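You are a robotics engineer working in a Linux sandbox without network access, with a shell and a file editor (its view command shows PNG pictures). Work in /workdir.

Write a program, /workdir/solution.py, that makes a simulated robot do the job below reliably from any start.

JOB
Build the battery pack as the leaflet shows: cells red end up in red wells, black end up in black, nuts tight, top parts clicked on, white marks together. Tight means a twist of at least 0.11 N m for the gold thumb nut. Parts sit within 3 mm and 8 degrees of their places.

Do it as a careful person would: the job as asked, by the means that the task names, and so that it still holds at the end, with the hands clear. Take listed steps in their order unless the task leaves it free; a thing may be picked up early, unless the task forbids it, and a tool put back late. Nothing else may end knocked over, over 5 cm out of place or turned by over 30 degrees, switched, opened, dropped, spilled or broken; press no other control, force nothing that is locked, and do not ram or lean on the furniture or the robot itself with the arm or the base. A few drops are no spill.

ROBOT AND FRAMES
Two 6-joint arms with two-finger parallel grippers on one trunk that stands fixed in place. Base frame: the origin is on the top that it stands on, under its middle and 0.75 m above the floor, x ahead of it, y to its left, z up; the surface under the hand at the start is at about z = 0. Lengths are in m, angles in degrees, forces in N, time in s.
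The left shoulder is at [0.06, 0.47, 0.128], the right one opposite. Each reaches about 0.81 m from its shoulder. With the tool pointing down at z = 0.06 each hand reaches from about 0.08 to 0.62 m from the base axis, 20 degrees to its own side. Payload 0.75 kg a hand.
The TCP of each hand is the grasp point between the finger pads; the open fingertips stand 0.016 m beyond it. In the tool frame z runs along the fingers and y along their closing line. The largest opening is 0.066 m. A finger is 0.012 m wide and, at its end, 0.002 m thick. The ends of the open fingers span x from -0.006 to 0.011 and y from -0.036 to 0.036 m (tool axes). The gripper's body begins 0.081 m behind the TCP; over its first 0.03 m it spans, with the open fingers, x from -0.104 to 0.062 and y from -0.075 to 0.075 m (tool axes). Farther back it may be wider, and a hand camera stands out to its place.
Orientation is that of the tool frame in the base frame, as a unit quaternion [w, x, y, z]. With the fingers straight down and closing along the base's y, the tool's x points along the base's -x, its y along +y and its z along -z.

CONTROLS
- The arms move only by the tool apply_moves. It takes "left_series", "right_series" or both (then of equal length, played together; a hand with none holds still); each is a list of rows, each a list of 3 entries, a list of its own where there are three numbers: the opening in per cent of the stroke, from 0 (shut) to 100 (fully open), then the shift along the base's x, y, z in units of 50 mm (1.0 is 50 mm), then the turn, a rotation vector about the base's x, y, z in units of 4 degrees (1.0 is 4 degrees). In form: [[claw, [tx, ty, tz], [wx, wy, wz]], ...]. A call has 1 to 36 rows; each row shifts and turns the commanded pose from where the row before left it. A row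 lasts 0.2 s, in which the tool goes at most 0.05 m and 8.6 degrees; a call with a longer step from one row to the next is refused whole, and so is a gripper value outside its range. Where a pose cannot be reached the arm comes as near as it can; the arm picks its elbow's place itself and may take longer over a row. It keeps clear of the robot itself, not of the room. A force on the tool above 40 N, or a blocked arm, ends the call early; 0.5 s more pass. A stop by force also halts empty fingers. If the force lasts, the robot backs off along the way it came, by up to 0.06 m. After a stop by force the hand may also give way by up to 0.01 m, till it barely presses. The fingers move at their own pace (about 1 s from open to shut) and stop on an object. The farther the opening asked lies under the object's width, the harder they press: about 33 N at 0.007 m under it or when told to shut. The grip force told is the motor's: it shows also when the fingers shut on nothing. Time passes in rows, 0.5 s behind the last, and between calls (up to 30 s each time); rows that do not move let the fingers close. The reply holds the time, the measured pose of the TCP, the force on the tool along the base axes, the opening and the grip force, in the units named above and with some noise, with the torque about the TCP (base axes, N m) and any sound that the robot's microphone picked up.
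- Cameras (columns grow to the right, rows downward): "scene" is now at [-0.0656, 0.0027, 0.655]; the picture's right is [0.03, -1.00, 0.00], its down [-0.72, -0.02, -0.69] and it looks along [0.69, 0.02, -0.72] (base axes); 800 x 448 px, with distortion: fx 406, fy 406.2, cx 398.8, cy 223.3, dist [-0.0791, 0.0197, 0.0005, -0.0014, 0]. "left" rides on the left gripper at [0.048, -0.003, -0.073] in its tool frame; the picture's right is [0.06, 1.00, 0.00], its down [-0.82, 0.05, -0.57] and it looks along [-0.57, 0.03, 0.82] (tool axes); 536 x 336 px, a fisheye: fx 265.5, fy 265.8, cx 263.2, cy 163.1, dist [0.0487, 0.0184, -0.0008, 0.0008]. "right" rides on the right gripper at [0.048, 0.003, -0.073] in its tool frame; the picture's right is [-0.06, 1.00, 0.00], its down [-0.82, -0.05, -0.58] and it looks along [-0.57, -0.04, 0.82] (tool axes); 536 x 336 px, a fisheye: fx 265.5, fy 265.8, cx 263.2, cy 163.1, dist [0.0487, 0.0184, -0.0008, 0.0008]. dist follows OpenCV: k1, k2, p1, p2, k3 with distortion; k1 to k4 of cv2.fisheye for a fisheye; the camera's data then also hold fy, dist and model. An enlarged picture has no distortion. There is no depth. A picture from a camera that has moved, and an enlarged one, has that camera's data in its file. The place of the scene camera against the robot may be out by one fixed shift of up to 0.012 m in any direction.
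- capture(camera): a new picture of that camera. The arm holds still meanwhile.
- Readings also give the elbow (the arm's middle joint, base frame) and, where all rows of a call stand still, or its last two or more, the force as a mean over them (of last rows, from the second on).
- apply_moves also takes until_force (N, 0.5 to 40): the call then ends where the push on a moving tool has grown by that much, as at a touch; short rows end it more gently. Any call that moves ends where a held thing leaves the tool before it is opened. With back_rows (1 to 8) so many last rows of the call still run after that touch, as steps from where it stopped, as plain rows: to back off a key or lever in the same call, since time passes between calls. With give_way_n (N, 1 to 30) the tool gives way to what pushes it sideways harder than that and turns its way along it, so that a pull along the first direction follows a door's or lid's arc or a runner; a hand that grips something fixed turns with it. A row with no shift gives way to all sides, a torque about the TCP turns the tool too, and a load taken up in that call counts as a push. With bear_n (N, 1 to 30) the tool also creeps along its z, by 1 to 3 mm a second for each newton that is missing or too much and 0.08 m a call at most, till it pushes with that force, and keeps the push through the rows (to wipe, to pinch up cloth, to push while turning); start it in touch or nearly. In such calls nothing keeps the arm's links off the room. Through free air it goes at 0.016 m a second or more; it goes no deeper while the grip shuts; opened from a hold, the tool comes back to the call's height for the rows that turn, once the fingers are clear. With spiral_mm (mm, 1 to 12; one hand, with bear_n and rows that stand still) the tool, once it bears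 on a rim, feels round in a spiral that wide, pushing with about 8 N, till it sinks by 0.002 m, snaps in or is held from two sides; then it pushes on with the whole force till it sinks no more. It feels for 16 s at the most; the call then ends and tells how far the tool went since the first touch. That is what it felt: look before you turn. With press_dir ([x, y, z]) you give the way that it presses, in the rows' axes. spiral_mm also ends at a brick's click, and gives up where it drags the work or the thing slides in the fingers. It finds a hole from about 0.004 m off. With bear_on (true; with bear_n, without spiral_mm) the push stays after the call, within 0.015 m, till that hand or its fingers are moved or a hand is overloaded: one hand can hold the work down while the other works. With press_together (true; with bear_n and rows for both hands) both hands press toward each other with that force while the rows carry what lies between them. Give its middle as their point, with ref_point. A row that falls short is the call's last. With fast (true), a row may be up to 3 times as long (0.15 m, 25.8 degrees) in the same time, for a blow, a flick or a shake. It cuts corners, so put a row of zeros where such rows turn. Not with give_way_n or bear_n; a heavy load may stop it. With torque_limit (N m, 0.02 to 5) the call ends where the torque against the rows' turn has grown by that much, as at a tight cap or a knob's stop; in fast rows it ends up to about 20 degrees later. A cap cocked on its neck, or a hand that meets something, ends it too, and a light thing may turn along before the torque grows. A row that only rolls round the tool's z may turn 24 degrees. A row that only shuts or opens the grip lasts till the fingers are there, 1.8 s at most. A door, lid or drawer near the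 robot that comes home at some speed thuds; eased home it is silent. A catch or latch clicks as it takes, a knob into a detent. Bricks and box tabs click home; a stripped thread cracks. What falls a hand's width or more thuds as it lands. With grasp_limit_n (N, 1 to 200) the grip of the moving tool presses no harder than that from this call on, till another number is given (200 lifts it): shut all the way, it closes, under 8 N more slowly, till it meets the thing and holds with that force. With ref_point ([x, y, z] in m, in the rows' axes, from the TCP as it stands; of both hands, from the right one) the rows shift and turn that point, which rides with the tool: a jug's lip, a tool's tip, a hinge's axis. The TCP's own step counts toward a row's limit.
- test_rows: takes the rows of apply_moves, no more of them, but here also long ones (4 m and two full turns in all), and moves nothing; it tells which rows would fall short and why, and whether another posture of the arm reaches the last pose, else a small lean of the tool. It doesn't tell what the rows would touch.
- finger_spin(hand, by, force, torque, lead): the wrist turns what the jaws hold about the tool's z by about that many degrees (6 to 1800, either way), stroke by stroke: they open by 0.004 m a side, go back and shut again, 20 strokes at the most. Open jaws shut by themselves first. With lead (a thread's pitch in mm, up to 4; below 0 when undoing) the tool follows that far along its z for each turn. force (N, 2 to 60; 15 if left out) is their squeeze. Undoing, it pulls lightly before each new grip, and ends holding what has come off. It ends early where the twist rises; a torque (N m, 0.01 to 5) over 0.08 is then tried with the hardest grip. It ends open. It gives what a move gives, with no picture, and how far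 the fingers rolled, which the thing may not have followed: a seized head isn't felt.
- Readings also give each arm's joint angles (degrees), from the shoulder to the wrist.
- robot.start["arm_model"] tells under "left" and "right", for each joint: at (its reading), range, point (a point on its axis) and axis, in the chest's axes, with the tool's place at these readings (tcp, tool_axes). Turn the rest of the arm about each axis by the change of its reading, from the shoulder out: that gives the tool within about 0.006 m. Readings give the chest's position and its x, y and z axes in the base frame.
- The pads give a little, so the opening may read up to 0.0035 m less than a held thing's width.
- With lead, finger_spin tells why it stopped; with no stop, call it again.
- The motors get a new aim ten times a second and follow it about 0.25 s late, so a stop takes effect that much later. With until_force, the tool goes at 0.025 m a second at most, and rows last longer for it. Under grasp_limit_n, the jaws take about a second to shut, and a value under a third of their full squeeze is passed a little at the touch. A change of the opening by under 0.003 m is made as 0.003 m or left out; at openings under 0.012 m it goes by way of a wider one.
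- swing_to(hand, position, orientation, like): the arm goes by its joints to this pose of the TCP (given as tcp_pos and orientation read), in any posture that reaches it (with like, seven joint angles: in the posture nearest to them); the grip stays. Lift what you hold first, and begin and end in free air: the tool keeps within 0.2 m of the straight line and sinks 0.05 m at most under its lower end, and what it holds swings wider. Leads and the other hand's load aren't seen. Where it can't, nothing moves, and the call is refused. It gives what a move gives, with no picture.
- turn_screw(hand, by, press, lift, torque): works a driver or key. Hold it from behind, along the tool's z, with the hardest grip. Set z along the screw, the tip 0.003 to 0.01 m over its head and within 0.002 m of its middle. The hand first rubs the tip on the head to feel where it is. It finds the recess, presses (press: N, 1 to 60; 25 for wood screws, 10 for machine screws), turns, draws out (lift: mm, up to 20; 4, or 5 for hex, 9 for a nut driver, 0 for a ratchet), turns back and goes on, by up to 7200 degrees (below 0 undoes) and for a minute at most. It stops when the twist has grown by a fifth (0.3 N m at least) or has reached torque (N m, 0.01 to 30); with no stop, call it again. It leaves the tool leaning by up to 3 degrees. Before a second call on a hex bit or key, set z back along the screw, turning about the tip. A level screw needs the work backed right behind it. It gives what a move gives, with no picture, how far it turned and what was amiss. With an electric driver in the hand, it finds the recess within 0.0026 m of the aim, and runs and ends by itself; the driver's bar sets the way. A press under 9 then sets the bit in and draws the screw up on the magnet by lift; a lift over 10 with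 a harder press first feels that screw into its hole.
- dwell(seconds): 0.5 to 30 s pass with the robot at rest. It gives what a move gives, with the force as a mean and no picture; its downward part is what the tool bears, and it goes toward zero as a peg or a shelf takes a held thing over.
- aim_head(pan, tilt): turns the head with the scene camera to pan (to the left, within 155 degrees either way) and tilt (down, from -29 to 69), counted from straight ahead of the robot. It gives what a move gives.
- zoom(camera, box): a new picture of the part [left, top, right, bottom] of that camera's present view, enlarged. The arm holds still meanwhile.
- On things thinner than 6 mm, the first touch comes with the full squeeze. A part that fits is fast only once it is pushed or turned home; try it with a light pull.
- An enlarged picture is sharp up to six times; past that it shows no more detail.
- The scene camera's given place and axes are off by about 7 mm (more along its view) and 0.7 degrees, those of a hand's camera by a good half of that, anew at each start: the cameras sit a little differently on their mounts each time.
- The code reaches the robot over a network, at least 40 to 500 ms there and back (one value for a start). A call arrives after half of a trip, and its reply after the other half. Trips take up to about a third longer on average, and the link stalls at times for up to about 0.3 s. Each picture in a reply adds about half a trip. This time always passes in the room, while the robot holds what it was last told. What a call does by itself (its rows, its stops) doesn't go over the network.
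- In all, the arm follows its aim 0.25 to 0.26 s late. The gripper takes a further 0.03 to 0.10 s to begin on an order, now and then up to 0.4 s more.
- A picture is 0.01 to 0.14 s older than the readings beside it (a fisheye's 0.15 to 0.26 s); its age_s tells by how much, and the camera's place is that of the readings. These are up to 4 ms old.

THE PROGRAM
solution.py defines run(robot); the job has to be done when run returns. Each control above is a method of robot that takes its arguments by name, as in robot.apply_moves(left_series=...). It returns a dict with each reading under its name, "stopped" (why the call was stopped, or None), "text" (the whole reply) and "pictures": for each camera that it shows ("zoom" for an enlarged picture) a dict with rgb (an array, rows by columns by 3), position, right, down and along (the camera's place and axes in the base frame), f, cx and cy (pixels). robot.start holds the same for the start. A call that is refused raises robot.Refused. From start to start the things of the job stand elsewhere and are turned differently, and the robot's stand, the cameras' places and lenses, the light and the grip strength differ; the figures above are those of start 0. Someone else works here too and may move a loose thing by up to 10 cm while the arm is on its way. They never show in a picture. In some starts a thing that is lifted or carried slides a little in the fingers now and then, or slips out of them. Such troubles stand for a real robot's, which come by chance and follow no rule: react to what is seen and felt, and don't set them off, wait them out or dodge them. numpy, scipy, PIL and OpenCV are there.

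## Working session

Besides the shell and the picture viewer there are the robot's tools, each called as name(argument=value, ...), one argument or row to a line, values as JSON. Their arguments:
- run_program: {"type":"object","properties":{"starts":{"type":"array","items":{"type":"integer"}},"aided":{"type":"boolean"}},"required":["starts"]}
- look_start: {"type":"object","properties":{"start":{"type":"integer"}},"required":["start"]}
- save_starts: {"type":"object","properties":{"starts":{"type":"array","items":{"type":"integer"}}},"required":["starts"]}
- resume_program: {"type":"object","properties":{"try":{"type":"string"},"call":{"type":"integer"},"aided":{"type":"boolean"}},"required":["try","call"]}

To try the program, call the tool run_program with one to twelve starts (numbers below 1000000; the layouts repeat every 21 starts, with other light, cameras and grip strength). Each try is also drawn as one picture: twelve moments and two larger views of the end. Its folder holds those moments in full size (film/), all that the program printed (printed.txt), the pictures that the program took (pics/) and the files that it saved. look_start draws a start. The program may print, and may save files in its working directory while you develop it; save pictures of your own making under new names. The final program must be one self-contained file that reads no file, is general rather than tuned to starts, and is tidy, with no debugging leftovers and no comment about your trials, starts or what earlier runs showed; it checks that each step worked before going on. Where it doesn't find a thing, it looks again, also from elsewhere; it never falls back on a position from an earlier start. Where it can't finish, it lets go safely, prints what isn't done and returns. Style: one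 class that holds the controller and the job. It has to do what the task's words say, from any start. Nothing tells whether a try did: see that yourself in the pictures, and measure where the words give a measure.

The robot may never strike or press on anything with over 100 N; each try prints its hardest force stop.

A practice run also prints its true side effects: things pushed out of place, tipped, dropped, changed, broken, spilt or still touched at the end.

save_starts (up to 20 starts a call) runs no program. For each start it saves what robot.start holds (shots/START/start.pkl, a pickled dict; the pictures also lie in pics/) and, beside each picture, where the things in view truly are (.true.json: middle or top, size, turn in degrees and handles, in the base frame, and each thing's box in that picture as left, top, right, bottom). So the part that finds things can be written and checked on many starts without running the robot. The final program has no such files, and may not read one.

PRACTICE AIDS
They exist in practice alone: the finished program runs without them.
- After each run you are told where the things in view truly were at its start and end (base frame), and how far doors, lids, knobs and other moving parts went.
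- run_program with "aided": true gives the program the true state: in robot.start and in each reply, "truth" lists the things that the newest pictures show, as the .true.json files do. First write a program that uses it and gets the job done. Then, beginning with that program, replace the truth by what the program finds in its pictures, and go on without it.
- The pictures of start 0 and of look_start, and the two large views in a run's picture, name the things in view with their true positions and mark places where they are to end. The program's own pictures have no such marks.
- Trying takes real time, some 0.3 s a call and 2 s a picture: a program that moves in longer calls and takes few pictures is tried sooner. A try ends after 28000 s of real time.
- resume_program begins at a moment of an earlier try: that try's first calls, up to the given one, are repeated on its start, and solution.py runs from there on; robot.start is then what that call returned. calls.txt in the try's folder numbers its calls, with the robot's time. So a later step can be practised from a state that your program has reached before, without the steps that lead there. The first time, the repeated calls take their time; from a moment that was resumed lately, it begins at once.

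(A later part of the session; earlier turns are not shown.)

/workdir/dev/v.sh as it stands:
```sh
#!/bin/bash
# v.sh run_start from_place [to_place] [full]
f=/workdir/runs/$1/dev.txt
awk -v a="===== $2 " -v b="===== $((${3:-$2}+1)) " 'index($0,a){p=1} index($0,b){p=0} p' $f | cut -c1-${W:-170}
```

View /workdir/v/a.png

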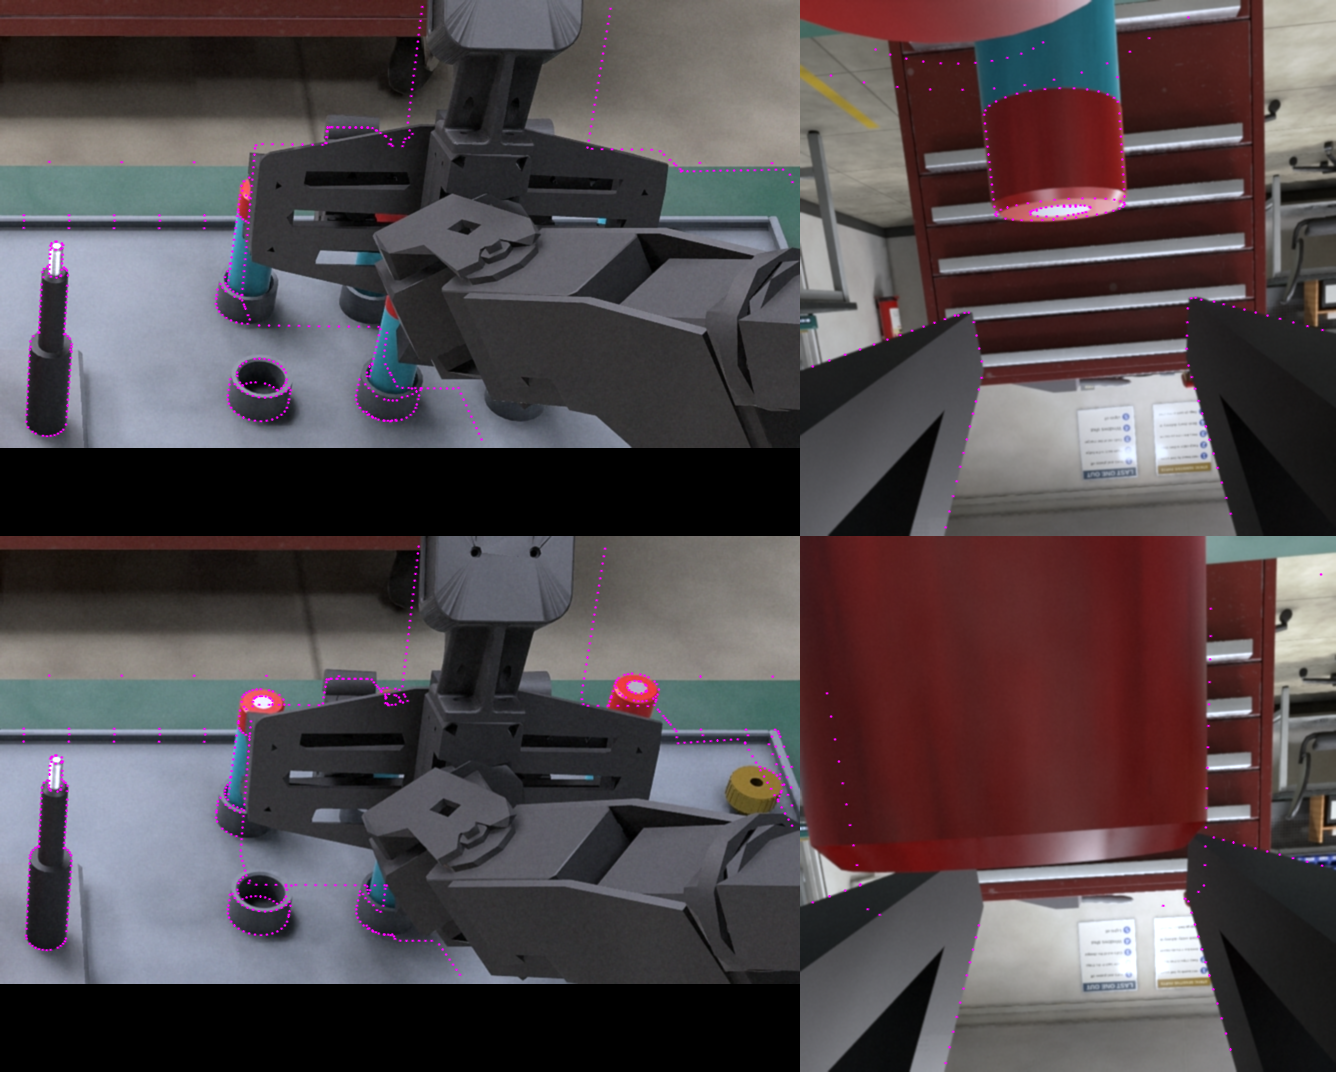

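```bash
cd /workdir && for a in "25 14" "34 13" "31 14" "23 13"; do set -- $a; echo "== $a"; W=200 dev/v.sh 025_start$1 $2 | grep  "looked\|feel\|plan\|Trouble\|SOUND\|down" | awk '{gsub(/[][]/," "); if ($2=="feel") printf "%s ", $5; else if ($2=="looked") printf "\n L(%s,%s,%s|%s,%s,%s) ", $3,$4,$5,$6,$7,$8; else printf "\n%s", substr($0,1,120)}' | awk 'NF' | paste -sd' ' | cut -c1-2600; done
```

```text
== 25 14
1016 plan 10.2  ('left', 23, 28,  -26, -2, 139, 35, 39, -93 ), ('left', 65, 28,  -65, 26, 96, 84, 49, 68 )   L(0.4,0.67,36.86|0.61,0.14,-0.89)   L(-1.46,-0.92,15.23|0.34,1.47,-0.29) 8.4 8.3 8.43 8.46 8.46 8.5 9.26 9.28 9.18   L(-0.65,-1.55,9.14|0.73,-0.22,0.2)   L(0.08,-0.73,15.39|-0.19,0.01,-0.3) 10.14 10.26 9.47 9.07 9.28 9.63 9.77 9.77 9.77   L(-0.59,-0.39,9.82|-1.48,1.63,-2.53)   L(-0.93,-1.68,14.9|-0.08,0.34,-0.02) 10.33 10.23 10.29 10.27 10.26 10.27 10.23 10.42 10.35   L(0.44,-1.75,10.39|0.49,-0.9,1.73)   L(-0.37,-0.38,13.71|-0.32,0.37,-0.51) 9.34 8.76 8.75 8.7 8.85 9.37 9.47 8.68 8.58   L(-1.82,-1.2,8.59|-0.97,-2.06,0.09)   L(-0.26,-0.92,15.55|0.46,0.08,-0.14) 10.21 10.14 10.14 10.21 10.21 10.11 8.38 8.48 8.48   L(-0.54,0.29,8.51|-0.16,-0.05,0.18)   L(-0.61,-0.54,15.55|0.51,1.05,-0.4) 8.86 8.45 7.7 7.6 7.57 7.69 8.44 9.06 8.97   L(-0.03,0.26,7.37|-1.71,0.07,-3.32)  Trouble: the fuse does not go into its place. 1159 plan 8.1  ('left', 17, 28,  -30, 21, 103, 8, 40, -21 ), ('left', 69, 28,  -66, 27, 97, 89, 51, 63 )   L(0.91,-1.22,41.76|0.14,-0.77,1.33)   L(-0.28,-0.72,15.2|-0.42,-0.2,-1.04) 7.39 6.52 6.42 6.32 6.26 6.26 6.09 5.98   L(1.27,-1.28,6.38|-0.88,-0.44,-1.74)  1192     down  1.7  0.76 5.29   -0.38 -0.19 -0.1   F  -7.3, 14.0, 8.6  open 27.8 1193 SOUND  'heard: snap' 
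== 34 13
1042 plan 15.0  ('left', 1, 25,  -30, 39, 70, -1, 71, -4 ), ('left', 0, 25,  -49, 36, 74, 0, 70, -124 ), ('right', 35, 2 1070 plan 8.8  ('right', 34, 25,  57, 44, 66, 17, 38, -29 ), ('right', 35, 25,  40, 37, 61, 18, 51, -32 )   L(3.,-0.75,41.29|1.31,-0.78,-0.15)   L(0.82,0.73,7.79|-0.93,0.04,-0.43) 4.37 4.26 4.26 4.19 4.25 4.22 4.22 4.17 4.32   L(0.04,0.4,4.19|-1.88,0.06,-0.2)   L(0.67,0.54,12.06|0.46,-0.24,0.45) 5.15 5.25 5.22 5.02 4.84 4.84 4.86 5.47 5.02   L(0.84,1.04,5.|1.73,-0.98,0.34)   L(0.16,1.09,12.02|0.17,0.06,0.29) 4.6 4.64 4.58 4.54 4.64 4.64 4.63 4.71 4.95   L(-0.13,0.87,4.97|-1.28,0.84,-0.13)   L(0.66,-0.52,12.21|0.19,0.2,0.26) 5.33 5.37 4.77 4.69 4.8 4.79 4.9 5.52 5.09   L(1.01,1.48,4.74|2.94,-0.39,0.41)   L(0.97,1.2,13.93|-0.08,-0.38,0.12) 4.82 4.78 4.76 4.74 4.74 4.74 4.74 4.84 4.09   L(0.21,0.21,4.26|-1.6,0.25,-0.25)   L(0.15,1.05,12.83|0.17,1.15,0.58) 5.18 4.95 4.62 4.57 4.83 4.79 4.65 4.45 5.28   L(1.42,0.41,5.15|0.96,-0.39,-0.25)  Trouble: the module does not go into its place. 1225 plan 7.1  ('right', 35, 25,  51, 40, 75, 33, 41, -59 ), ('right', 35, 25,  40, 37, 60, 18, 52, -32 )   L(1.68,0.08,41.43|0.94,-0.94,-0.34)   L(-0.03,0.21,11.96|0.04,0.6,0.07) 5.79 5.68 5.58 5.11 5.16 5.05 4.84 4.7 4.78   L(0.99,0.41,4.55|0.72,0.89,-0.08)   L(-0.55,0.5,8.27|-0.51,0.02,0.09) 6.45 5.22 4.65 4.65 4.78 5.76 4.95 4.36 3.16   L(0.14,-0.24,3.2|0.13,-1.18,0.01)  1282     down  -0.05 -0.43  4.19    0.23 -0.1   0.02  F  -14.0, -12.1, -1.4  open 23.9 1285 SOUND  'heard: snap' 
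== 31 14
1015 plan 10.0  ('left', 28, 28,  -32, 35, 83, 8, 89, 15 ), ('left', 60, 28,  -65, 25, 93, 74, 49, -103 )   L(-3.47,0.47,39.97|1.92,6.67,0.06)   L(1.14,1.54,12.95|0.05,-3.15,-0.26) 8.21 8.07 8.07 7.61 7.61 7.47 7.47 7.83 7.47   L(-0.25,0.02,7.29|0.74,-1.82,1.69)   L(0.67,0.62,16.39|-0.2,-0.55,0.2) 8.09 7.97 7.98 7.88 7.53 7.44 7.13 7.1 7.05   L(0.45,0.07,6.23|-1.67,0.,-0.78)  1069     down   0.59 -0.26  5.5    -0.59 -0.12 -0.28  F  -3.1, 9.4, 6.2  open 28.4 1072 SOUND  'heard: snap' 
== 23 13
965 plan 11.1  ('left', 20, 25,  -22, 52, 47, -11, 97, -32 ), ('left', 20, 25,  -46, 45, 42, -15, 81, -128 )   L(2.7,-0.2,48.25|-0.76,-1.48,-0.45)   L(0.89,0.24,12.17|-0.62,0.05,-0.03) 4.25 4.25 4.35 4.57 3.98 4.16 6.27 6.46 5.67   L(-0.33,-0.08,5.53|-1.54,0.66,-0.08)   L(-0.47,0.28,12.22|-0.1,-0.09,-0.24) 5.47 4.09 3.78 2.19   L(-0.17,0.28,1.98|0.93,0.44,-0.08)  1019     down   0.02 -0.48  1.42   -0.37  0.15  0.36  F  17.4, -17.7, 7.4  open 23.8 1022 SOUND  'heard: snap' 
```

```bash
cd /workdir && ls && wc -l src/*.py && cat mk.sh && cat src/00* src/10_geometry.py
```

```text
dev
mk.sh
mont.py
pics
runs
shots
snap_0.txt
snap_1.txt
snap_10.txt
snap_11.txt
snap_12.txt
snap_2.txt
snap_3.txt
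snap_4.txt
snap_5.txt
snap_6.txt
snap_7.txt
snap_8.txt
snap_9.txt
snap_a.txt
snap_b.txt
solution.py
src
start0
tr.py
v
  297 src/10_geometry.py
  171 src/20_arm.py
  129 src/25_parts.py
  276 src/30_vision.py
   93 src/35_search.py
  426 src/40_class.py
  400 src/45_handling.py
  133 src/50_job.py
 1925 total
#!/bin/bash
# mk.sh [extra dev files...]
cd /workdir; python3 - "$@" <<'P'
import sys,glob
t=''
for f in sorted(glob.glob('src/*.py')):
    s=open(f).read()
    t+=('\n\n' if t and s.startswith('# ---') else '')+s
for f in sys.argv[1:]: t+=open(f).read()
compile(t,'solution.py','exec'); open('solution.py','w').write(t); print(t.count('\n'),'lines')
P
"""Builds the six-cell battery pack with two arms, guided by models of the parts fitted to the pictures.

Lengths are in mm and angles in degrees; a pose is a 4 x 4 matrix.
"""
import itertools
from types import SimpleNamespace as Record

import cv2
import numpy as np
from scipy.linalg import block_diag
from scipy.spatial import ConvexHull
from scipy.spatial.transform import Rotation

norm, inverse = np.linalg.norm, np.linalg.inv
X, Y, Z = np.eye(3)


# ---------------------------------------------------------------- geometry

def unit(v):
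    return v / (norm(v, axis=-1, keepdims=True) + 1e-12)


def turn(vector):
    """The rotation matrix of a rotation vector in degrees."""
    return cv2.Rodrigues(np.radians(np.asarray(vector, float)))[0]


def turn_vector(R):
    return Rotation.from_matrix(R).as_rotvec(degrees=True)


def pose(p=(0, 0, 0), R=None):
    T = np.eye(4)
    T[:3, 3] = p
    if R is not None:
        T[:3, :3] = R
    return T


def place(T, points):
    """Points carried by a pose, or by each pose of a stack."""
    shift = T[..., None, :3, 3] if T.ndim > 2 else T[:3, 3]
    return np.asarray(points, float) @ np.swapaxes(T[..., :3, :3], -1, -2) + shift


def hinge(axis, degrees, at=(0, 0, 0)):
    """The poses at a point that are turned by one or many angles about axis 0, 1 or 2."""
    a = np.radians(degrees)
    T = np.tile(pose(at), np.shape(a) + (1, 1))
    i, j = (axis + 1) % 3, (axis + 2) % 3
    T[..., i, i] = T[..., j, j] = np.cos(a)
    T[..., j, i], T[..., i, j] = np.sin(a), -np.sin(a)
    return T


def shifted(T, by):
    return pose(by) @ T


def about(point, vector):
    """The motion that turns about a point."""
    R = turn(vector)
    return pose(point - R @ point, R)


def angle(a, b):
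    return np.degrees(np.arccos(np.clip(unit(a) @ unit(b), -1, 1)))


def wrap(degrees, period=360):
    return (degrees + period / 2) % period - period / 2


def heading(v):
    return np.degrees(np.arctan2(v[1], v[0]))


def turn_onto(a, b):
    """The rotation vector that takes direction a to direction b."""
    return unit(np.cross(a, b)) * angle(a, b)


def twist_between(A, B):
    """The shift and the rotation vector that take pose A to pose B."""
    return np.r_[B[:3, 3] - A[:3, 3], turn_vector(B[:3, :3] @ A[:3, :3].T)]


def twisted(T, twist):
    return pose(T[:3, 3] + twist[:3], turn(twist[3:]) @ T[:3, :3])


def between(A, B, share):
    return twisted(A, share * twist_between(A, B))


def apart(A, B):
    """The distance and the angle between two poses."""
    return norm(twist_between(A, B).reshape(2, 3), axis=1)


def tool(azimuth, lean):
    """A tool orientation whose fingers close level and lean from straight down toward an azimuth."""
    return turn(azimuth * Z) @ turn(-lean * Y) @ np.diag([-1.0, 1, -1])


def around(centre, half):
    """The corners of a box about a point."""
    return np.array(centre) + np.array(list(itertools.product((-1, 1), repeat=3))) * half


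def ramp(value, low, high):
    return np.clip((value - low) / (high - low), 0, 1)


# ---------------------------------------------------------------- solids

RED, ORANGE, GOLD, YELLOW, GREEN, TEAL, BLUE, WHITE, BLACK, GREY, STEEL, MAT, ANY = range(13)
BRIGHTNESS = np.array([1, 1, 1, 1, 1, 1, 1, 2.2, 0.25, 1, 1, 1, 1])


def box(colour, x, y, z, half_x, half_y):
    """A box about x, y that spans the pair of heights z."""
    return 'box', (x - half_x, y - half_y, z[0], x + half_x, y + half_y, z[1], colour)


def tube(colour, x, y, z, radius, bore=0):
    """An upright cylinder or tube about x, y that spans the pair of heights z."""
    return 'tube', (x, y, z[0], z[1], radius, bore, colour)


def hull(colour, corners):
    return 'hull', (np.array(corners, float), colour)


def frame(colour, x, y, z, half_x, half_y, wall):
    """The four walls of a rectangular socket."""
    return ([box(colour, x + s * (half_x - wall / 2), y, z, wall / 2, half_y) for s in (-1, 1)]
            + [box(colour, x, y + s * (half_y - wall / 2), z, half_x, wall / 2) for s in (-1, 1)])


def solid(*pieces):
    """A shape made of boxes, tubes and convex hulls, with points and tangents along its edges."""
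    shape = Record(boxes=np.array([p for k, p in pieces if k == 'box'], float).reshape(-1, 7),
                   tubes=np.array([p for k, p in pieces if k == 'tube'], float).reshape(-1, 7), hulls=[])
    lines, points, tangents = [], [], []
    for b in shape.boxes:
        corners = np.array(list(itertools.product(*zip(b[:3], b[3:6]))))
        lines += [corners[[i, i | bit]] for i in range(8) for bit in (1, 2, 4) if not i & bit]
    for corners, colour in (p for k, p in pieces if k == 'hull'):
        faces = ConvexHull(corners)
        shape.hulls.append((np.unique(faces.equations.round(6), axis=0), colour))
        lines += [corners[list(pair)] for pair in
                  sorted({pair for face in faces.simplices for pair in itertools.combinations(sorted(face), 2)})]
    for a, b in lines:
        n = int(np.clip(norm(b - a) / 2.37, 2, 40))
        points.append(a + np.outer((np.arange(n) + 0.7) / (n + 0.4), b - a))
        tangents.append(np.tile(unit(b - a), (n, 1)))
    a = np.linspace(0, 2 * np.pi, 32, endpoint=False)
    for x, y, low, high, radius, bore, _ in shape.tubes:
        for r, z in itertools.product((radius, bore) if bore else (radius,), (low, high)):
            points.append(np.c_[x + r * np.cos(a), y + r * np.sin(a), z + 0 * a])
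            tangents.append(np.c_[-np.sin(a), np.cos(a), 0 * a])
    shape.points, shape.tangents = np.vstack(points), np.vstack(tangents)
    shape.low, shape.high = shape.points.min(0), shape.points.max(0)
    shape.middle, shape.radius = (shape.low + shape.high) / 2, norm(shape.high - shape.low) / 2
    return shape


def thinned(points, spacing):
    return points[np.unique(points // spacing, axis=0, return_index=True)[1]]


def skin(shape, spacing):
    """Points spread over the surface of a shape made of boxes."""
    points = []
    for b in shape.boxes:
        lines = [np.linspace(low, high, int((high - low) / spacing) + 2) for low, high in zip(b[:3], b[3:6])]
        grid = np.stack(np.meshgrid(*lines), -1).reshape(-1, 3)
        points.append(grid[((grid == b[:3]) | (grid == b[3:6])).any(1)])
    return np.vstack(points)


def body(shape, T, **more):
    return Record(shape=shape, T=T, **more)


def middle(thing):
    return place(thing.T, thing.shape.middle)


def gaps(points, bodies, within=40):
    """How far each point lies from the nearest of the bodies, up to a limit."""
    flat = points.reshape(-1, 3)
    nearest = np.full(len(flat), float(within))
    low, high = flat.min(0), flat.max(0)
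    for thing in bodies:
        if norm(middle(thing) - np.clip(middle(thing), low, high)) < thing.shape.radius + within:
            local = place(inverse(thing.T), flat)
            near = np.flatnonzero(((local > thing.shape.low - within) & (local < thing.shape.high + within)).all(1))
            nearest[near] = np.minimum(nearest[near], distance_to(thing.shape, local[near]))
    return nearest.reshape(points.shape[:-1])


def outline(shape, eye):
    """The shape's edge points and tangents, with the flanks of its cylinders as seen from the eye."""
    points, tangents = [shape.points], [shape.tangents]
    share = np.linspace(0.08, 0.92, 12)
    for x, y, low, high, radius, _, _ in shape.tubes:
        distance = np.hypot(eye[0] - x, eye[1] - y)
        if distance > radius and high - low > 2:
            for side in (-1, 1):
                a = np.arctan2(eye[1] - y, eye[0] - x) + side * np.arccos(radius / distance)
                foot = [x + 1.002 * radius * np.cos(a), y + 1.002 * radius * np.sin(a), low]
                points.append(foot + np.outer(share * (high - low), Z))
                tangents.append(np.tile(Z, (len(share), 1)))
    return np.vstack(points), np.vstack(tangents)


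def distance_to(shape, points):
    """How far points in the shape's frame lie outside it."""
    nearest = np.full(len(points), np.inf)
    for b in shape.boxes:
        beyond = np.maximum(b[:3] - points, points - b[3:6])
        nearest = np.minimum(nearest, norm(np.maximum(beyond, 0), axis=1) + np.minimum(beyond.max(1), 0))
    for x, y, low, high, radius, bore, _ in shape.tubes:
        out = np.hypot(points[:, 0] - x, points[:, 1] - y)
        side = np.maximum(out - radius, bore - out) if bore else out - radius
        end = np.maximum(low - points[:, 2], points[:, 2] - high)
        outside = np.hypot(np.maximum(side, 0), np.maximum(end, 0))
        nearest = np.minimum(nearest, outside + np.minimum(np.maximum(side, end), 0))
    for planes, _ in shape.hulls:
        nearest = np.minimum(nearest, (points @ planes[:, :3].T + planes[:, 3]).max(1))
    return nearest


def cast_shape(shape, eye, rays):
    """Depth, colour and normal where rays from the eye first meet the shape, all in its own frame."""
    rays = np.where(np.abs(rays) < 1e-9, 1e-9, rays)
    depth, colour, normal = np.full(len(rays), np.inf), np.full(len(rays), ANY), np.zeros(rays.shape)
    rows = np.arange(len(rays))

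    def take(t, colours, normals_of):
        k = t.argmin(1)
        hit = t[rows, k] < depth
        depth[hit], colour[hit] = t[rows, k][hit], colours[k[hit]]
        normal[hit] = normals_of(rows[hit], k[hit])

    if len(shape.boxes):
        a, b = ((shape.boxes[:, i:i + 3] - eye) / rays[:, None] for i in (0, 3))
        enter, leave = np.minimum(a, b), np.maximum(a, b).min(2)
        first = enter.max(2)
        take(np.where((first < leave) & (first > 0), first, np.inf), shape.boxes[:, 6],
             lambda i, k: -np.sign(rays[i]) * np.eye(3)[enter[i, k].argmax(1)])
    if len(shape.tubes):
        t = shape.tubes
        off = eye[:2] - t[:, :2]
        flat = (rays[:, :2] ** 2).sum(1)[:, None]
        nearest = -(rays[:, :2] @ off.T) / flat
        miss = (off ** 2).sum(1) - nearest ** 2 * flat
        outer, inner = (np.sqrt(np.maximum(t[:, i] ** 2 - miss, 0) / flat) for i in (4, 5))
        a, b = ((t[:, i] - eye[2]) / rays[:, 2:] for i in (2, 3))
        cap = np.minimum(a, b)
        first, leave = np.maximum(cap, nearest - outer), np.minimum(np.maximum(a, b), nearest + outer)
        in_bore = np.abs(first - nearest) < inner
        first = np.where(in_bore, nearest + inner, first)

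        def tube_normals(i, k):
            wall = unit(off[k] + first[i, k, None] * rays[i, :2]) * np.where(in_bore[i, k], -1, 1)[:, None]
            return np.where((first[i, k] == cap[i, k])[:, None], -np.sign(rays[i]) * Z, np.c_[wall, 0 * i])

        take(np.where((first < leave) & (first > 0), first, np.inf), t[:, 6], tube_normals)
    for planes, paint in shape.hulls:
        slope = rays @ planes[:, :3].T
        cross = -(planes[:, :3] @ eye + planes[:, 3]) / np.where(slope == 0, 1e-12, slope)
        enter = np.where(slope < 0, cross, -np.inf)
        first, leave = enter.max(1), np.where(slope < 0, np.inf, cross).min(1)
        take(np.where((first < leave) & (first > 0), first, np.inf)[:, None], np.array([paint]),
             lambda i, k: planes[enter[i].argmax(1), :3])
    return depth, colour, normal


def cast(bodies, eye, rays):
    """Depth, colour, normal and index of the body that each unit ray from the eye meets first."""
    depth, colour = np.full(len(rays), np.inf), np.full(len(rays), ANY)
    normal, which = np.zeros(rays.shape), np.full(len(rays), -1)
    for index, thing in enumerate(bodies):
        to_middle = middle(thing) - eye
        near = np.flatnonzero(to_middle @ to_middle - (rays @ to_middle) ** 2 < thing.shape.radius ** 2)
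        if len(near):
            d, c, n = cast_shape(thing.shape, place(inverse(thing.T), eye), rays[near] @ thing.T[:3, :3])
            front = d < depth[near]
            i = near[front]
            depth[i], colour[i], normal[i], which[i] = d[front], c[front], n[front] @ thing.T[:3, :3].T, index
    return depth, colour, normal, which

cat: 'src/00*': No such file or directory
```

```bash
cd /workdir && cat src/20_arm.py src/25_parts.py
```

```text
# ---------------------------------------------------------------- the arms

UPPER_ARM, FOREARM, HAND = np.array([59.55, 0, 300]), 300, 200
JOINT_LOW = np.array([-170, -100, 17, -150, 8, -168])
JOINT_HIGH = np.array([170, 66, 165, 150, 120, 168])
JOINT_AXES = (2, 1, 1, 2, 1, 2)
FRICTION = np.array([0.12, 0.55, 0.25, 0.08, 0.1, 0.1])
STIFFNESS = np.radians([43, 265, 227, 78, 37, 10.4]) * 1000
LINK_WEIGHTS = np.array([[0, 0, 0], [1, 0.3, 0.4], [0, 0.7, 0], [0, 0, 0.4], [0, 0, 0.2], [0, 0, 0]])
PASSING_ERROR = np.repeat([0.8, 0.2], 3)
ERROR_SPREAD = np.r_[0.8, 0.8, 0.8, 2.5, 2.5, 2.5,    # joint offsets
                     10, 10, 2,                       # place of the shoulder
                     [0.4] * 6,                       # sag that the motors do not sense
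                     1, 1,                            # lengths of the upper arm and the forearm
                     [0.7] * 3, [0.4] * 3,            # place of the fingers on the wrist
                     PASSING_ERROR]                   # what holds only near the present pose
FULL_OPENING = 66
TIP = np.array([3.0, 0, 16])
BLOCKED = 1000.0


def joint_frames(shoulder, q):
    """The frames of the six joints and of the tool, for one or many sets of joint angles."""
    frames = [hinge(2, q[..., 0], shoulder)]
    for k, (axis, at) in enumerate([(1, 0 * Z), (1, UPPER_ARM), (2, FOREARM * Z), (1, 0 * Z), (2, 0 * Z)], 1):
        frames.append(frames[-1] @ hinge(axis, q[..., k], at))
    return frames + [frames[-1] @ pose(HAND * Z)]


def tool_pose(shoulder, q):
    return joint_frames(shoulder, q)[-1]


def joint_angles(shoulder, T):
    """The joint angles for one or many tool poses; a pose too far off gives an elbow angle out of range."""
    wrist = T[..., :3, 3] - HAND * T[..., :3, 2] - shoulder
    upper, kink = norm(UPPER_ARM), np.arctan2(UPPER_ARM[0], UPPER_ARM[2])
    bend = np.arccos(np.clip(((wrist ** 2).sum(-1) - upper ** 2 - FOREARM ** 2) / (2 * upper * FOREARM), -1, 1))
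    waist = np.arctan2(wrist[..., 1], wrist[..., 0])
    lift = (np.arctan2(norm(wrist[..., :2], axis=-1), wrist[..., 2]) - kink
            - np.arctan2(FOREARM * np.sin(bend), upper + FOREARM * np.cos(bend)))
    forearm = hinge(2, np.degrees(waist)) @ hinge(1, np.degrees(lift + bend + kink))
    M = np.swapaxes(forearm, -1, -2) @ T
    return np.degrees(np.stack([waist, lift, bend + kink, np.arctan2(M[..., 1, 2], M[..., 0, 2]),
                                np.arccos(np.clip(M[..., 2, 2], -1, 1)), np.arctan2(M[..., 2, 1], -M[..., 2, 0])], -1))


def joint_room(q):
    return np.minimum(q - JOINT_LOW, JOINT_HIGH - q).min(-1)


def jacobian(shoulder, q, point=None):
    """The shift of a point (the TCP if none is given) and the turn of the tool for one degree of each joint."""
    *frames, T = joint_frames(shoulder, q)
    axes = np.array([F[:3, axis] for F, axis in zip(frames, JOINT_AXES)])
    levers = (T[:3, 3] if point is None else point) - np.array([F[:3, 3] for F in frames])
    return np.vstack([np.radians(np.cross(axes, levers)).T, axes.T])


def sag(q):
    """How far each joint hangs behind its command under the weight of the arm."""
    frames = joint_frames(0 * Z, q)
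    axes = np.array([F[:3, axis] for F, axis in zip(frames, JOINT_AXES)])
    links = np.array([frames[1][:3, :3] @ unit(UPPER_ARM), frames[2][:3, 2], frames[6][:3, 2]])
    return (LINK_WEIGHTS * (axes @ np.cross(links, Z).T)).sum(1)


def error_map(arm, read):
    """How the true pose of a hand moves with each of the arm's unknown errors (see ERROR_SPREAD)."""
    q = read + arm.errors[:6]
    frames, J = joint_frames(arm.shoulder, q), jacobian(arm.shoulder, q)
    stretch = np.vstack([np.c_[frames[1][:3, 2], frames[2][:3, 2]], np.zeros((3, 2))])
    R = frames[-1][:3, :3]
    return np.hstack([J, np.eye(6)[:, :3], J * sag(q), stretch, block_diag(R, R), np.eye(6)])


def true_pose(arm, read):
    """Where a hand truly is at these joint readings, by what is known of the arm's errors."""
    return twisted(tool_pose(arm.shoulder, read + arm.errors[:6]), error_map(arm, read)[:, 6:] @ arm.errors[6:])


def reading_for(arm, T):
    """The joint readings at which a hand truly is at a pose."""
    wanted = joint_angles(arm.base, T)
    read = wanted - arm.errors[:6]
    for _ in range(2):
        read = read + wrap(wanted - joint_angles(arm.base, true_pose(arm, read)))
    return read


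def finger(side, sections):
    return hull(BLACK, [(x, side * y, z) for z, xs, ys in sections for x in xs for y in ys])


FINGER_SECTIONS = [(16, (-2, 8), (0, 1.6)), (-30, (-19.2, 16.9), (4.8, 22.3)), (-80, (-28, 28), (8, 32))]
FINGERTIPS = [solid(finger(side, FINGER_SECTIONS[:2])) for side in (1, -1)]
FINGER_ROOTS = [solid(finger(side, FINGER_SECTIONS[1:])) for side in (1, -1)]
PALM = solid(box(BLACK, 4, 0, (-110, -81), 30, 75), box(BLACK, 50, 0, (-95, -66), 14, 14),
             box(BLACK, -5, 0, (-150, -110), 32, 27), box(BLACK, -72, 0, (-156, -100), 34, 24))
PALM_CORNERS = PALM.points[ConvexHull(PALM.points).vertices]
LINKS = [(1, solid(box(BLACK, 0, 0, (60, 300), 20, 20), box(BLACK, 30, 0, (275, 325), 52, 46))),
         (2, solid(hull(BLACK, np.vstack([around([0, 0, 13], [13, 54, 26]), around([0, 0, 76], [13, 22, 1])])),
                   box(BLACK, 0, 0, (76, 200), 13, 22))),
         (3, solid(box(BLACK, 0, 0, (-100, 15), 24, 32), box(BLACK, 0, 0, (-100, -55), 24, 42))),
         (4, solid(box(BLACK, 0, 0, (-15, 60), 24, 38)))]

for piece, least, ample in ([(tip, 0.4, 3) for tip in FINGERTIPS] + [(root, 1.5, 10) for root in FINGER_ROOTS]
                            + [(PALM, 4, 20)] + [(link, 6, 35) for _, link in LINKS]):
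    piece.least, piece.ample, piece.probes = least, ample, thinned(piece.points, ample / 2 + 1)


def arm_bodies(base, T, opening):
    """The two fingertips, the roots of the fingers, the palm and the links of an arm whose hand is at T."""
    frames = joint_frames(base, joint_angles(base, T))
    jaws = [T @ pose(side * opening / 2 * Y) for side in (1, -1, 1, -1)]
    return ([body(shape, jaw) for shape, jaw in zip(FINGERTIPS + FINGER_ROOTS, jaws)] + [body(PALM, T)]
            + [body(shape, frames[k]) for k, shape in LINKS])


def crowding(movers, obstacles, berth=0):
    """A cost that grows as moving bodies come near the obstacles, and is BLOCKED where they come too near.

    Each body wants the room that is ample for it, or the berth if that is wider.
    """
    cost = 0
    for mover in movers:
        shape, room = mover.shape, max(mover.shape.ample, berth)
        distances = norm(obstacles.middles - middle(mover), axis=1) - obstacles.radii
        near = [thing for thing, distance in zip(obstacles.bodies, distances) if distance < shape.radius + room]
        gap = min(gaps(place(mover.T, shape.probes), near, room).min(), gaps(obstacles.points, [mover], room).min())
        if gap < shape.least:
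            return BLOCKED
        cost += 4 * ((room - gap) / (room - shape.least)) ** 2
    return cost


def obstacle_set(bodies):
    return Record(bodies=bodies, middles=np.array([middle(thing) for thing in bodies]),
                  radii=np.array([thing.shape.radius for thing in bodies]),
                  points=thinned(np.vstack([place(thing.T, thing.shape.points) for thing in bodies]), 4))


def posture_cost(arm, T, bend=34):
    """How ill each of many hand poses suits an arm; BLOCKED where it is below the bench or leaves no bend in the elbow."""
    q = joint_angles(arm.base, T) - arm.errors[:6]
    room = np.minimum(joint_room(q), 0.8 * (q[..., 2] - bend))
    lowest = place(T, PALM_CORNERS)[..., 2].min(-1)
    cost = (3 * ramp(room, 25, 3) ** 2 + 0.4 * (1 + T[..., 2, 2]) / 0.3 + 0.3 * (q[..., 5] / 150) ** 2
            + 0.3 * (q[..., 3] / 90) ** 2 + 4 * ramp(lowest, 30, 9) ** 2)
    return np.where((room > 3) & (lowest > 9) & (np.abs(q[..., 0]) < 100), cost, BLOCKED)


def cheapest_chain(steps):
    """The cost and the stops of the cheapest way to take one leg of each step.

    A leg is a pair of sites with the same grasps, and it starts at the pose at which the leg before it ended.
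    """
    value, trail, stops = np.zeros(1), [], []
    for legs in steps:
        taken = [value[:, None] + first.least for first, _ in legs]
        given = [before.min(0) + last.least + 6 for before, (_, last) in zip(taken, legs)]
        value = np.min([after.min(1) for after in given], axis=0)
        trail.append((legs, taken, given))
    spot = value.argmin()
    for legs, taken, given in reversed(trail):
        k = np.argmin([after[spot].min() for after in given])
        hold = given[k][spot].argmin()
        origin = taken[k][:, hold].argmin()
        stops[:0] = [(site, (at, site.cost[at, :, hold].argmin(), hold)) for site, at in zip(legs[k], (origin, spot))]
        spot = origin
    return value.min(), stops
# ---------------------------------------------------------------- the kit

WELLS = [(x, y, RED if (x > 0) == (y == 0) else BLACK) for x in (16.5, -16.5) for y in (38, 0, -38)]
POSTS = (78, -78)
TRAY_FLOOR, WELL_FLOOR, SPACER_SEAT, LINK_SEAT, COVER_SEAT, STUD_TOP = 5, 12, 56, 71, 93, 107
CELL_LENGTH, COVER_FACE = 65, 6
NUT_OPENING, SWING_STEP = 36, 7.5
STUD_AT, SOCKET_AT, FRAME_AT = (12, 40), (-12, 16), (0, -27)

HOLDER = solid(*[tube(colour, x, y, (WELL_FLOOR, 26), 13.45, 9.6) for x, y, colour in WELLS],
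               *[tube(WHITE, x, y, (WELL_FLOOR - 0.2, WELL_FLOOR + 0.1), 6) for x, y, _ in WELLS],
               *[tube(BLACK, 0, y, (WELL_FLOOR, SPACER_SEAT), 8.3) for y in POSTS],
               *[tube(BLACK, 0, y, (SPACER_SEAT, COVER_SEAT), 5) for y in POSTS],
               *[tube(STEEL, 0, y, (COVER_SEAT, STUD_TOP), 2.4) for y in POSTS],
               box(YELLOW, 34.3, 75.2, (WELL_FLOOR, 20), 7.6, 9), box(WHITE, 38, 0, (WELL_FLOOR, 12.2), 4.6, 35))
HOLDER_PLATE = solid(box(GREY, 0, 0, (0, WELL_FLOOR), 45, 95))
FITTINGS = [*frame(GREY, 0, 0, (0, 4.4), 140, 420, 3.8),
            *[tube(GREY, x, y, (0, 14), 12.9, 10.5) for x in (25, 85) for y in (-170, -225, -280)],
            *[box(GREY, -75, -250 + y, (0, 11.5), 34.7, 3.7) for y in (-55, 55)],
            *[box(GREY, -80, 250 + y, (0, 11.5), 32.5, 3.7) for y in (-55, 55)],
            box(GREY, 0, 250, (0, 8.4), 5.5, 17)]
TRAY, TRAY_FITTINGS = solid(box(GREY, 0, 0, (-TRAY_FLOOR, 0), 140, 420), *FITTINGS), solid(*FITTINGS)
BENCH = solid(box(MAT, -150, 0, (-TRAY_FLOOR - 30, -TRAY_FLOOR), 340, 700))

LEAFLET_FOOT = solid(box(STEEL, 0, 0, (0, 2), 96, 210))
LEAFLET_SHEET = solid(hull(WHITE, [(x + dx, y, z + 0.6 * dx) for x, z in ((96, 4), (-54, 265)) for dx in (0, -3)
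                                   for y in (-210, 210)]))
LEAFLET_RIBS = solid(hull(ANY, [(x, y, z) for x, z in ((90, 2), (-85, 2), (-25, 200)) for y in (-128, 128)]))

UPRIGHT, INVERTED, ON_SIDE, ON_EDGE = np.eye(3), turn(180 * X), turn(90 * Y), turn(90 * X)
SPINS = np.arange(0, 360, 15)
LEANS = np.arange(-175, 181, 5)


def grasp(T, width, cost=0.0, skew=0):
    """A hand's pose in the frame of a part; the span is what the jaws meet, which is wider where they come askew."""
    span = (width + 10 * abs(np.sin(np.radians(skew)))) / np.cos(np.radians(skew))
    return Record(T=T, width=width, cost=cost, skew=skew, span=span)


def grasps(point, width, azimuths, cost=0.0, leans=LEANS, deeper=0.0, higher=0.0):
    """Grasps with the fingertips' middle at a point of the part, for each azimuth and lean of the tool.

    A leaning tool goes so much deeper and higher, which keeps the fingertips' corners well placed.
    """
    found = []
    for azimuth, lean in itertools.product(azimuths, leans):
        slant = np.sin(np.radians(lean))
        ahead = deeper * slant * turn(azimuth * Z) @ X + higher * abs(slant) * Z
        found.append(grasp(pose(point + ahead, tool(azimuth, lean)) @ pose(-TIP), width, cost))
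    return found


def kind(name, shape, colours, spins, rests, holds, gates, push):
    """A kind of part.

    colours mark it in a picture, spins are the turns that leave it alike and rests its ways to lie;
    gates are the heights over its seat at which it meets something, and push is the force that seats it.
    """
    shape.least, shape.ample, shape.probes = 3, 25, thinned(shape.points, 6)
    return Record(name=name, shape=shape, colours=colours, spins=hinge(2, np.array(spins)), rests=rests,
                  grasps=holds, gates=gates, push=push)


FROM_ABOVE, FROM_BELOW = LEANS[np.abs(LEANS) <= 90], LEANS[np.abs(LEANS) >= 90]
ALONG_X, ALONG_Y = (0, 180), (90, 270)

CELL = kind('cell', solid(tube(BLACK, 0, 0, (0, 11.3), 9), tube(TEAL, 0, 0, (11.3, 52.7), 9),
                          tube(RED, 0, 0, (52.7, CELL_LENGTH), 9), tube(STEEL, 0, 0, (CELL_LENGTH, 65.2), 4.2)),
            [TEAL], SPINS, [UPRIGHT, INVERTED, ON_SIDE],
            [hold for depth, cost in ((15, 0), (10, 1)) for z, leans in ((65 - depth, FROM_ABOVE), (depth, FROM_BELOW))
             for hold in grasps(z * Z, 18, [0], cost, leans, 2.5)], [14], 10)
SPACER = kind('spacer frame', solid(*[tube(WHITE, x, y, (0, 10), 12.85, 9.6) for x, y, _ in WELLS],
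                                    *[tube(WHITE, 0, y, (0, 10), 10.5, 5.6) for y in POSTS],
                                    box(WHITE, 0, 0, (0, 10), 4, 70),
                                    *[box(WHITE, x, y, (3, 10), 2.6, 8) for x in (-16.5, 16.5) for y in (-19, 19)]),
              [WHITE], (0, 180), [UPRIGHT],
              [hold for y in (0, 38, -38) for hold in grasps(np.array([0, y, 3]), 58.7, ALONG_Y, abs(y) / 20, FROM_ABOVE, 2)] +
              grasps(np.array([0, -78, 3]), 21, range(30, 151, 15), 4, FROM_ABOVE, 2) +
              grasps(np.array([0, -78, 3]), 21, range(210, 331, 15), 4, FROM_ABOVE, 2), [37, 21], 6)
LINK = kind('link', solid(*[tube(ORANGE, x, 0, (0, 10), 12.45) for x in (-16.5, 16.5)],
                          box(ORANGE, 0, 0, (7, 10), 16.5, 9), box(ORANGE, 0, 0, (10, 22), 16, 5.9)),
            [ORANGE], (0, 180), [UPRIGHT, INVERTED, ON_EDGE],
            grasps(np.array([0, 0, 15]), 12, [0], 0, FROM_ABOVE) +
            grasps(np.array([0, 0, 15.5]), 32, [90], 0.5, FROM_ABOVE, 1) +
            grasps(np.array([0, 0, 5]), 58, [90], 2, LEANS), [7], 8)
COVER = kind('cover', solid(box(BLUE, 0, 0, (1.8, COVER_FACE), 27.8, 91.9),
                            *[tube(BLACK, 0, y, (5.9, 6.05), 3.3) for y in POSTS],
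                            tube(YELLOW, *STUD_AT, (6, 15.3), 5.4), box(GREEN, *SOCKET_AT, (6, 14), 5.4, 17.1),
                            *frame(BLACK, *FRAME_AT, (6, 11.3), 12.8, 20.8, 2.4),
                            box(WHITE, 17.1, FRAME_AT[1], (6, 6.2), 2.2, 6)),
             [BLUE], (0,), [UPRIGHT, INVERTED],
             [hold for y, aside in ((0, 0), (30, 2), (-30, 2), (55, 5), (-55, 5)) for z, shallow in ((0, 0), (2.8, 2))
              for hold in grasps(np.array([0, y, z]), 56, ALONG_Y, aside + shallow, FROM_ABOVE, 0, 5)], [14], 5)
NUT = kind('nut', solid(tube(GOLD, 0, 0, (0, 5), 6.3), tube(GOLD, 0, 0, (5, 14), 11),
                        tube(BLACK, 0, 0, (-0.05, 14.05), 2.7)),
           [GOLD], SPINS, [UPRIGHT, turn(45 * Y), INVERTED, ON_SIDE], grasps(np.array([0, 0, 8]), 22, [0], 0, LEANS, 2), [8.5], 3)
CAP = kind('cap', solid(tube(YELLOW, 0, 0, (0, 15.5), 8.8)),
           [GOLD], SPINS, [UPRIGHT, ON_SIDE], grasps(np.array([0, 0, 8]), 17.6, [0], 0, LEANS, 2), [9.5], 28)
FUSE = kind('fuse', solid(box(GREEN, 0, 0, (9.8, 28), 3.8, 14), box(GREEN, 0, 0, (28, 31), 4.9, 14.6),
                          *[box(WHITE, 0, y, (0, 9.8), 0.4, 4.1) for y in (-8.5, 8.5)]),
            [GREEN], (0, 180), [turn(86 * Y), UPRIGHT],
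            [hold for z in (19, 23) for hold in grasps(np.array([0, 0, z]), 28, [0], z / 4 - 4.25, LEANS)] +
            grasps(np.array([0, 0, 18]), 8, [90], 0, FROM_ABOVE), [8], 28)
MODULE = kind('module', solid(box(BLACK, 0, 0, (0, 10.2), 9.9, 18.1), box(RED, 0, 0, (10.2, 12), 12.55, 20.05),
                              *[box(BLACK, -3, y, (12, 12.4), 5.3, 4.1) for y in (-12, 0, 12)],
                              box(WHITE, 9.9, 0, (12, 12.2), 2.1, 7)),
              [RED], (0,), [UPRIGHT, INVERTED],
              grasps(np.array([0, 0, 9.5]), 25, ALONG_Y, 0, LEANS) +
              grasps(np.array([0, 0, 9.5]), 40, ALONG_X, 0.3, LEANS), [5.5], 28)
BASE = kind('holder', HOLDER, [RED], (0,), [UPRIGHT], [], [], 0)
KIT = [(COVER, 1), (CELL, 6), (SPACER, 1), (LINK, 3), (FUSE, 1), (MODULE, 1), (NUT, 2), (CAP, 1)]


def target_place(name, kind, at, R=UPRIGHT, on=None):
    """A place of the pack, in the frame of the holder or of the part that it lies on."""
    return Record(name=name, kind=kind, T=pose(at, R), on=on)


PLACES = ([target_place('a cell in a red well', CELL, [x, y, WELL_FLOOR]) for x, y, colour in WELLS if colour == RED]
          + [target_place('a cell in a black well', CELL, [x, y, WELL_FLOOR + CELL_LENGTH], INVERTED)
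             for x, y, colour in WELLS if colour == BLACK]
          + [target_place('the spacer frame', SPACER, [0, 0, SPACER_SEAT])]
          + [target_place('a link', LINK, [0, y, LINK_SEAT]) for y in (-38, 0, 38)]
          + [target_place('the cover', COVER, [0, 0, COVER_SEAT])]
          + [target_place('a thumb nut', NUT, [0, y, COVER_SEAT + COVER_FACE]) for y in POSTS]
          + [target_place('the balance module', MODULE, [*FRAME_AT, COVER_FACE], on=COVER),
             target_place('the fuse', FUSE, [*SOCKET_AT, COVER_FACE], on=COVER),
             target_place('the dust cap', CAP, [*STUD_AT, COVER_FACE], on=COVER)])
```

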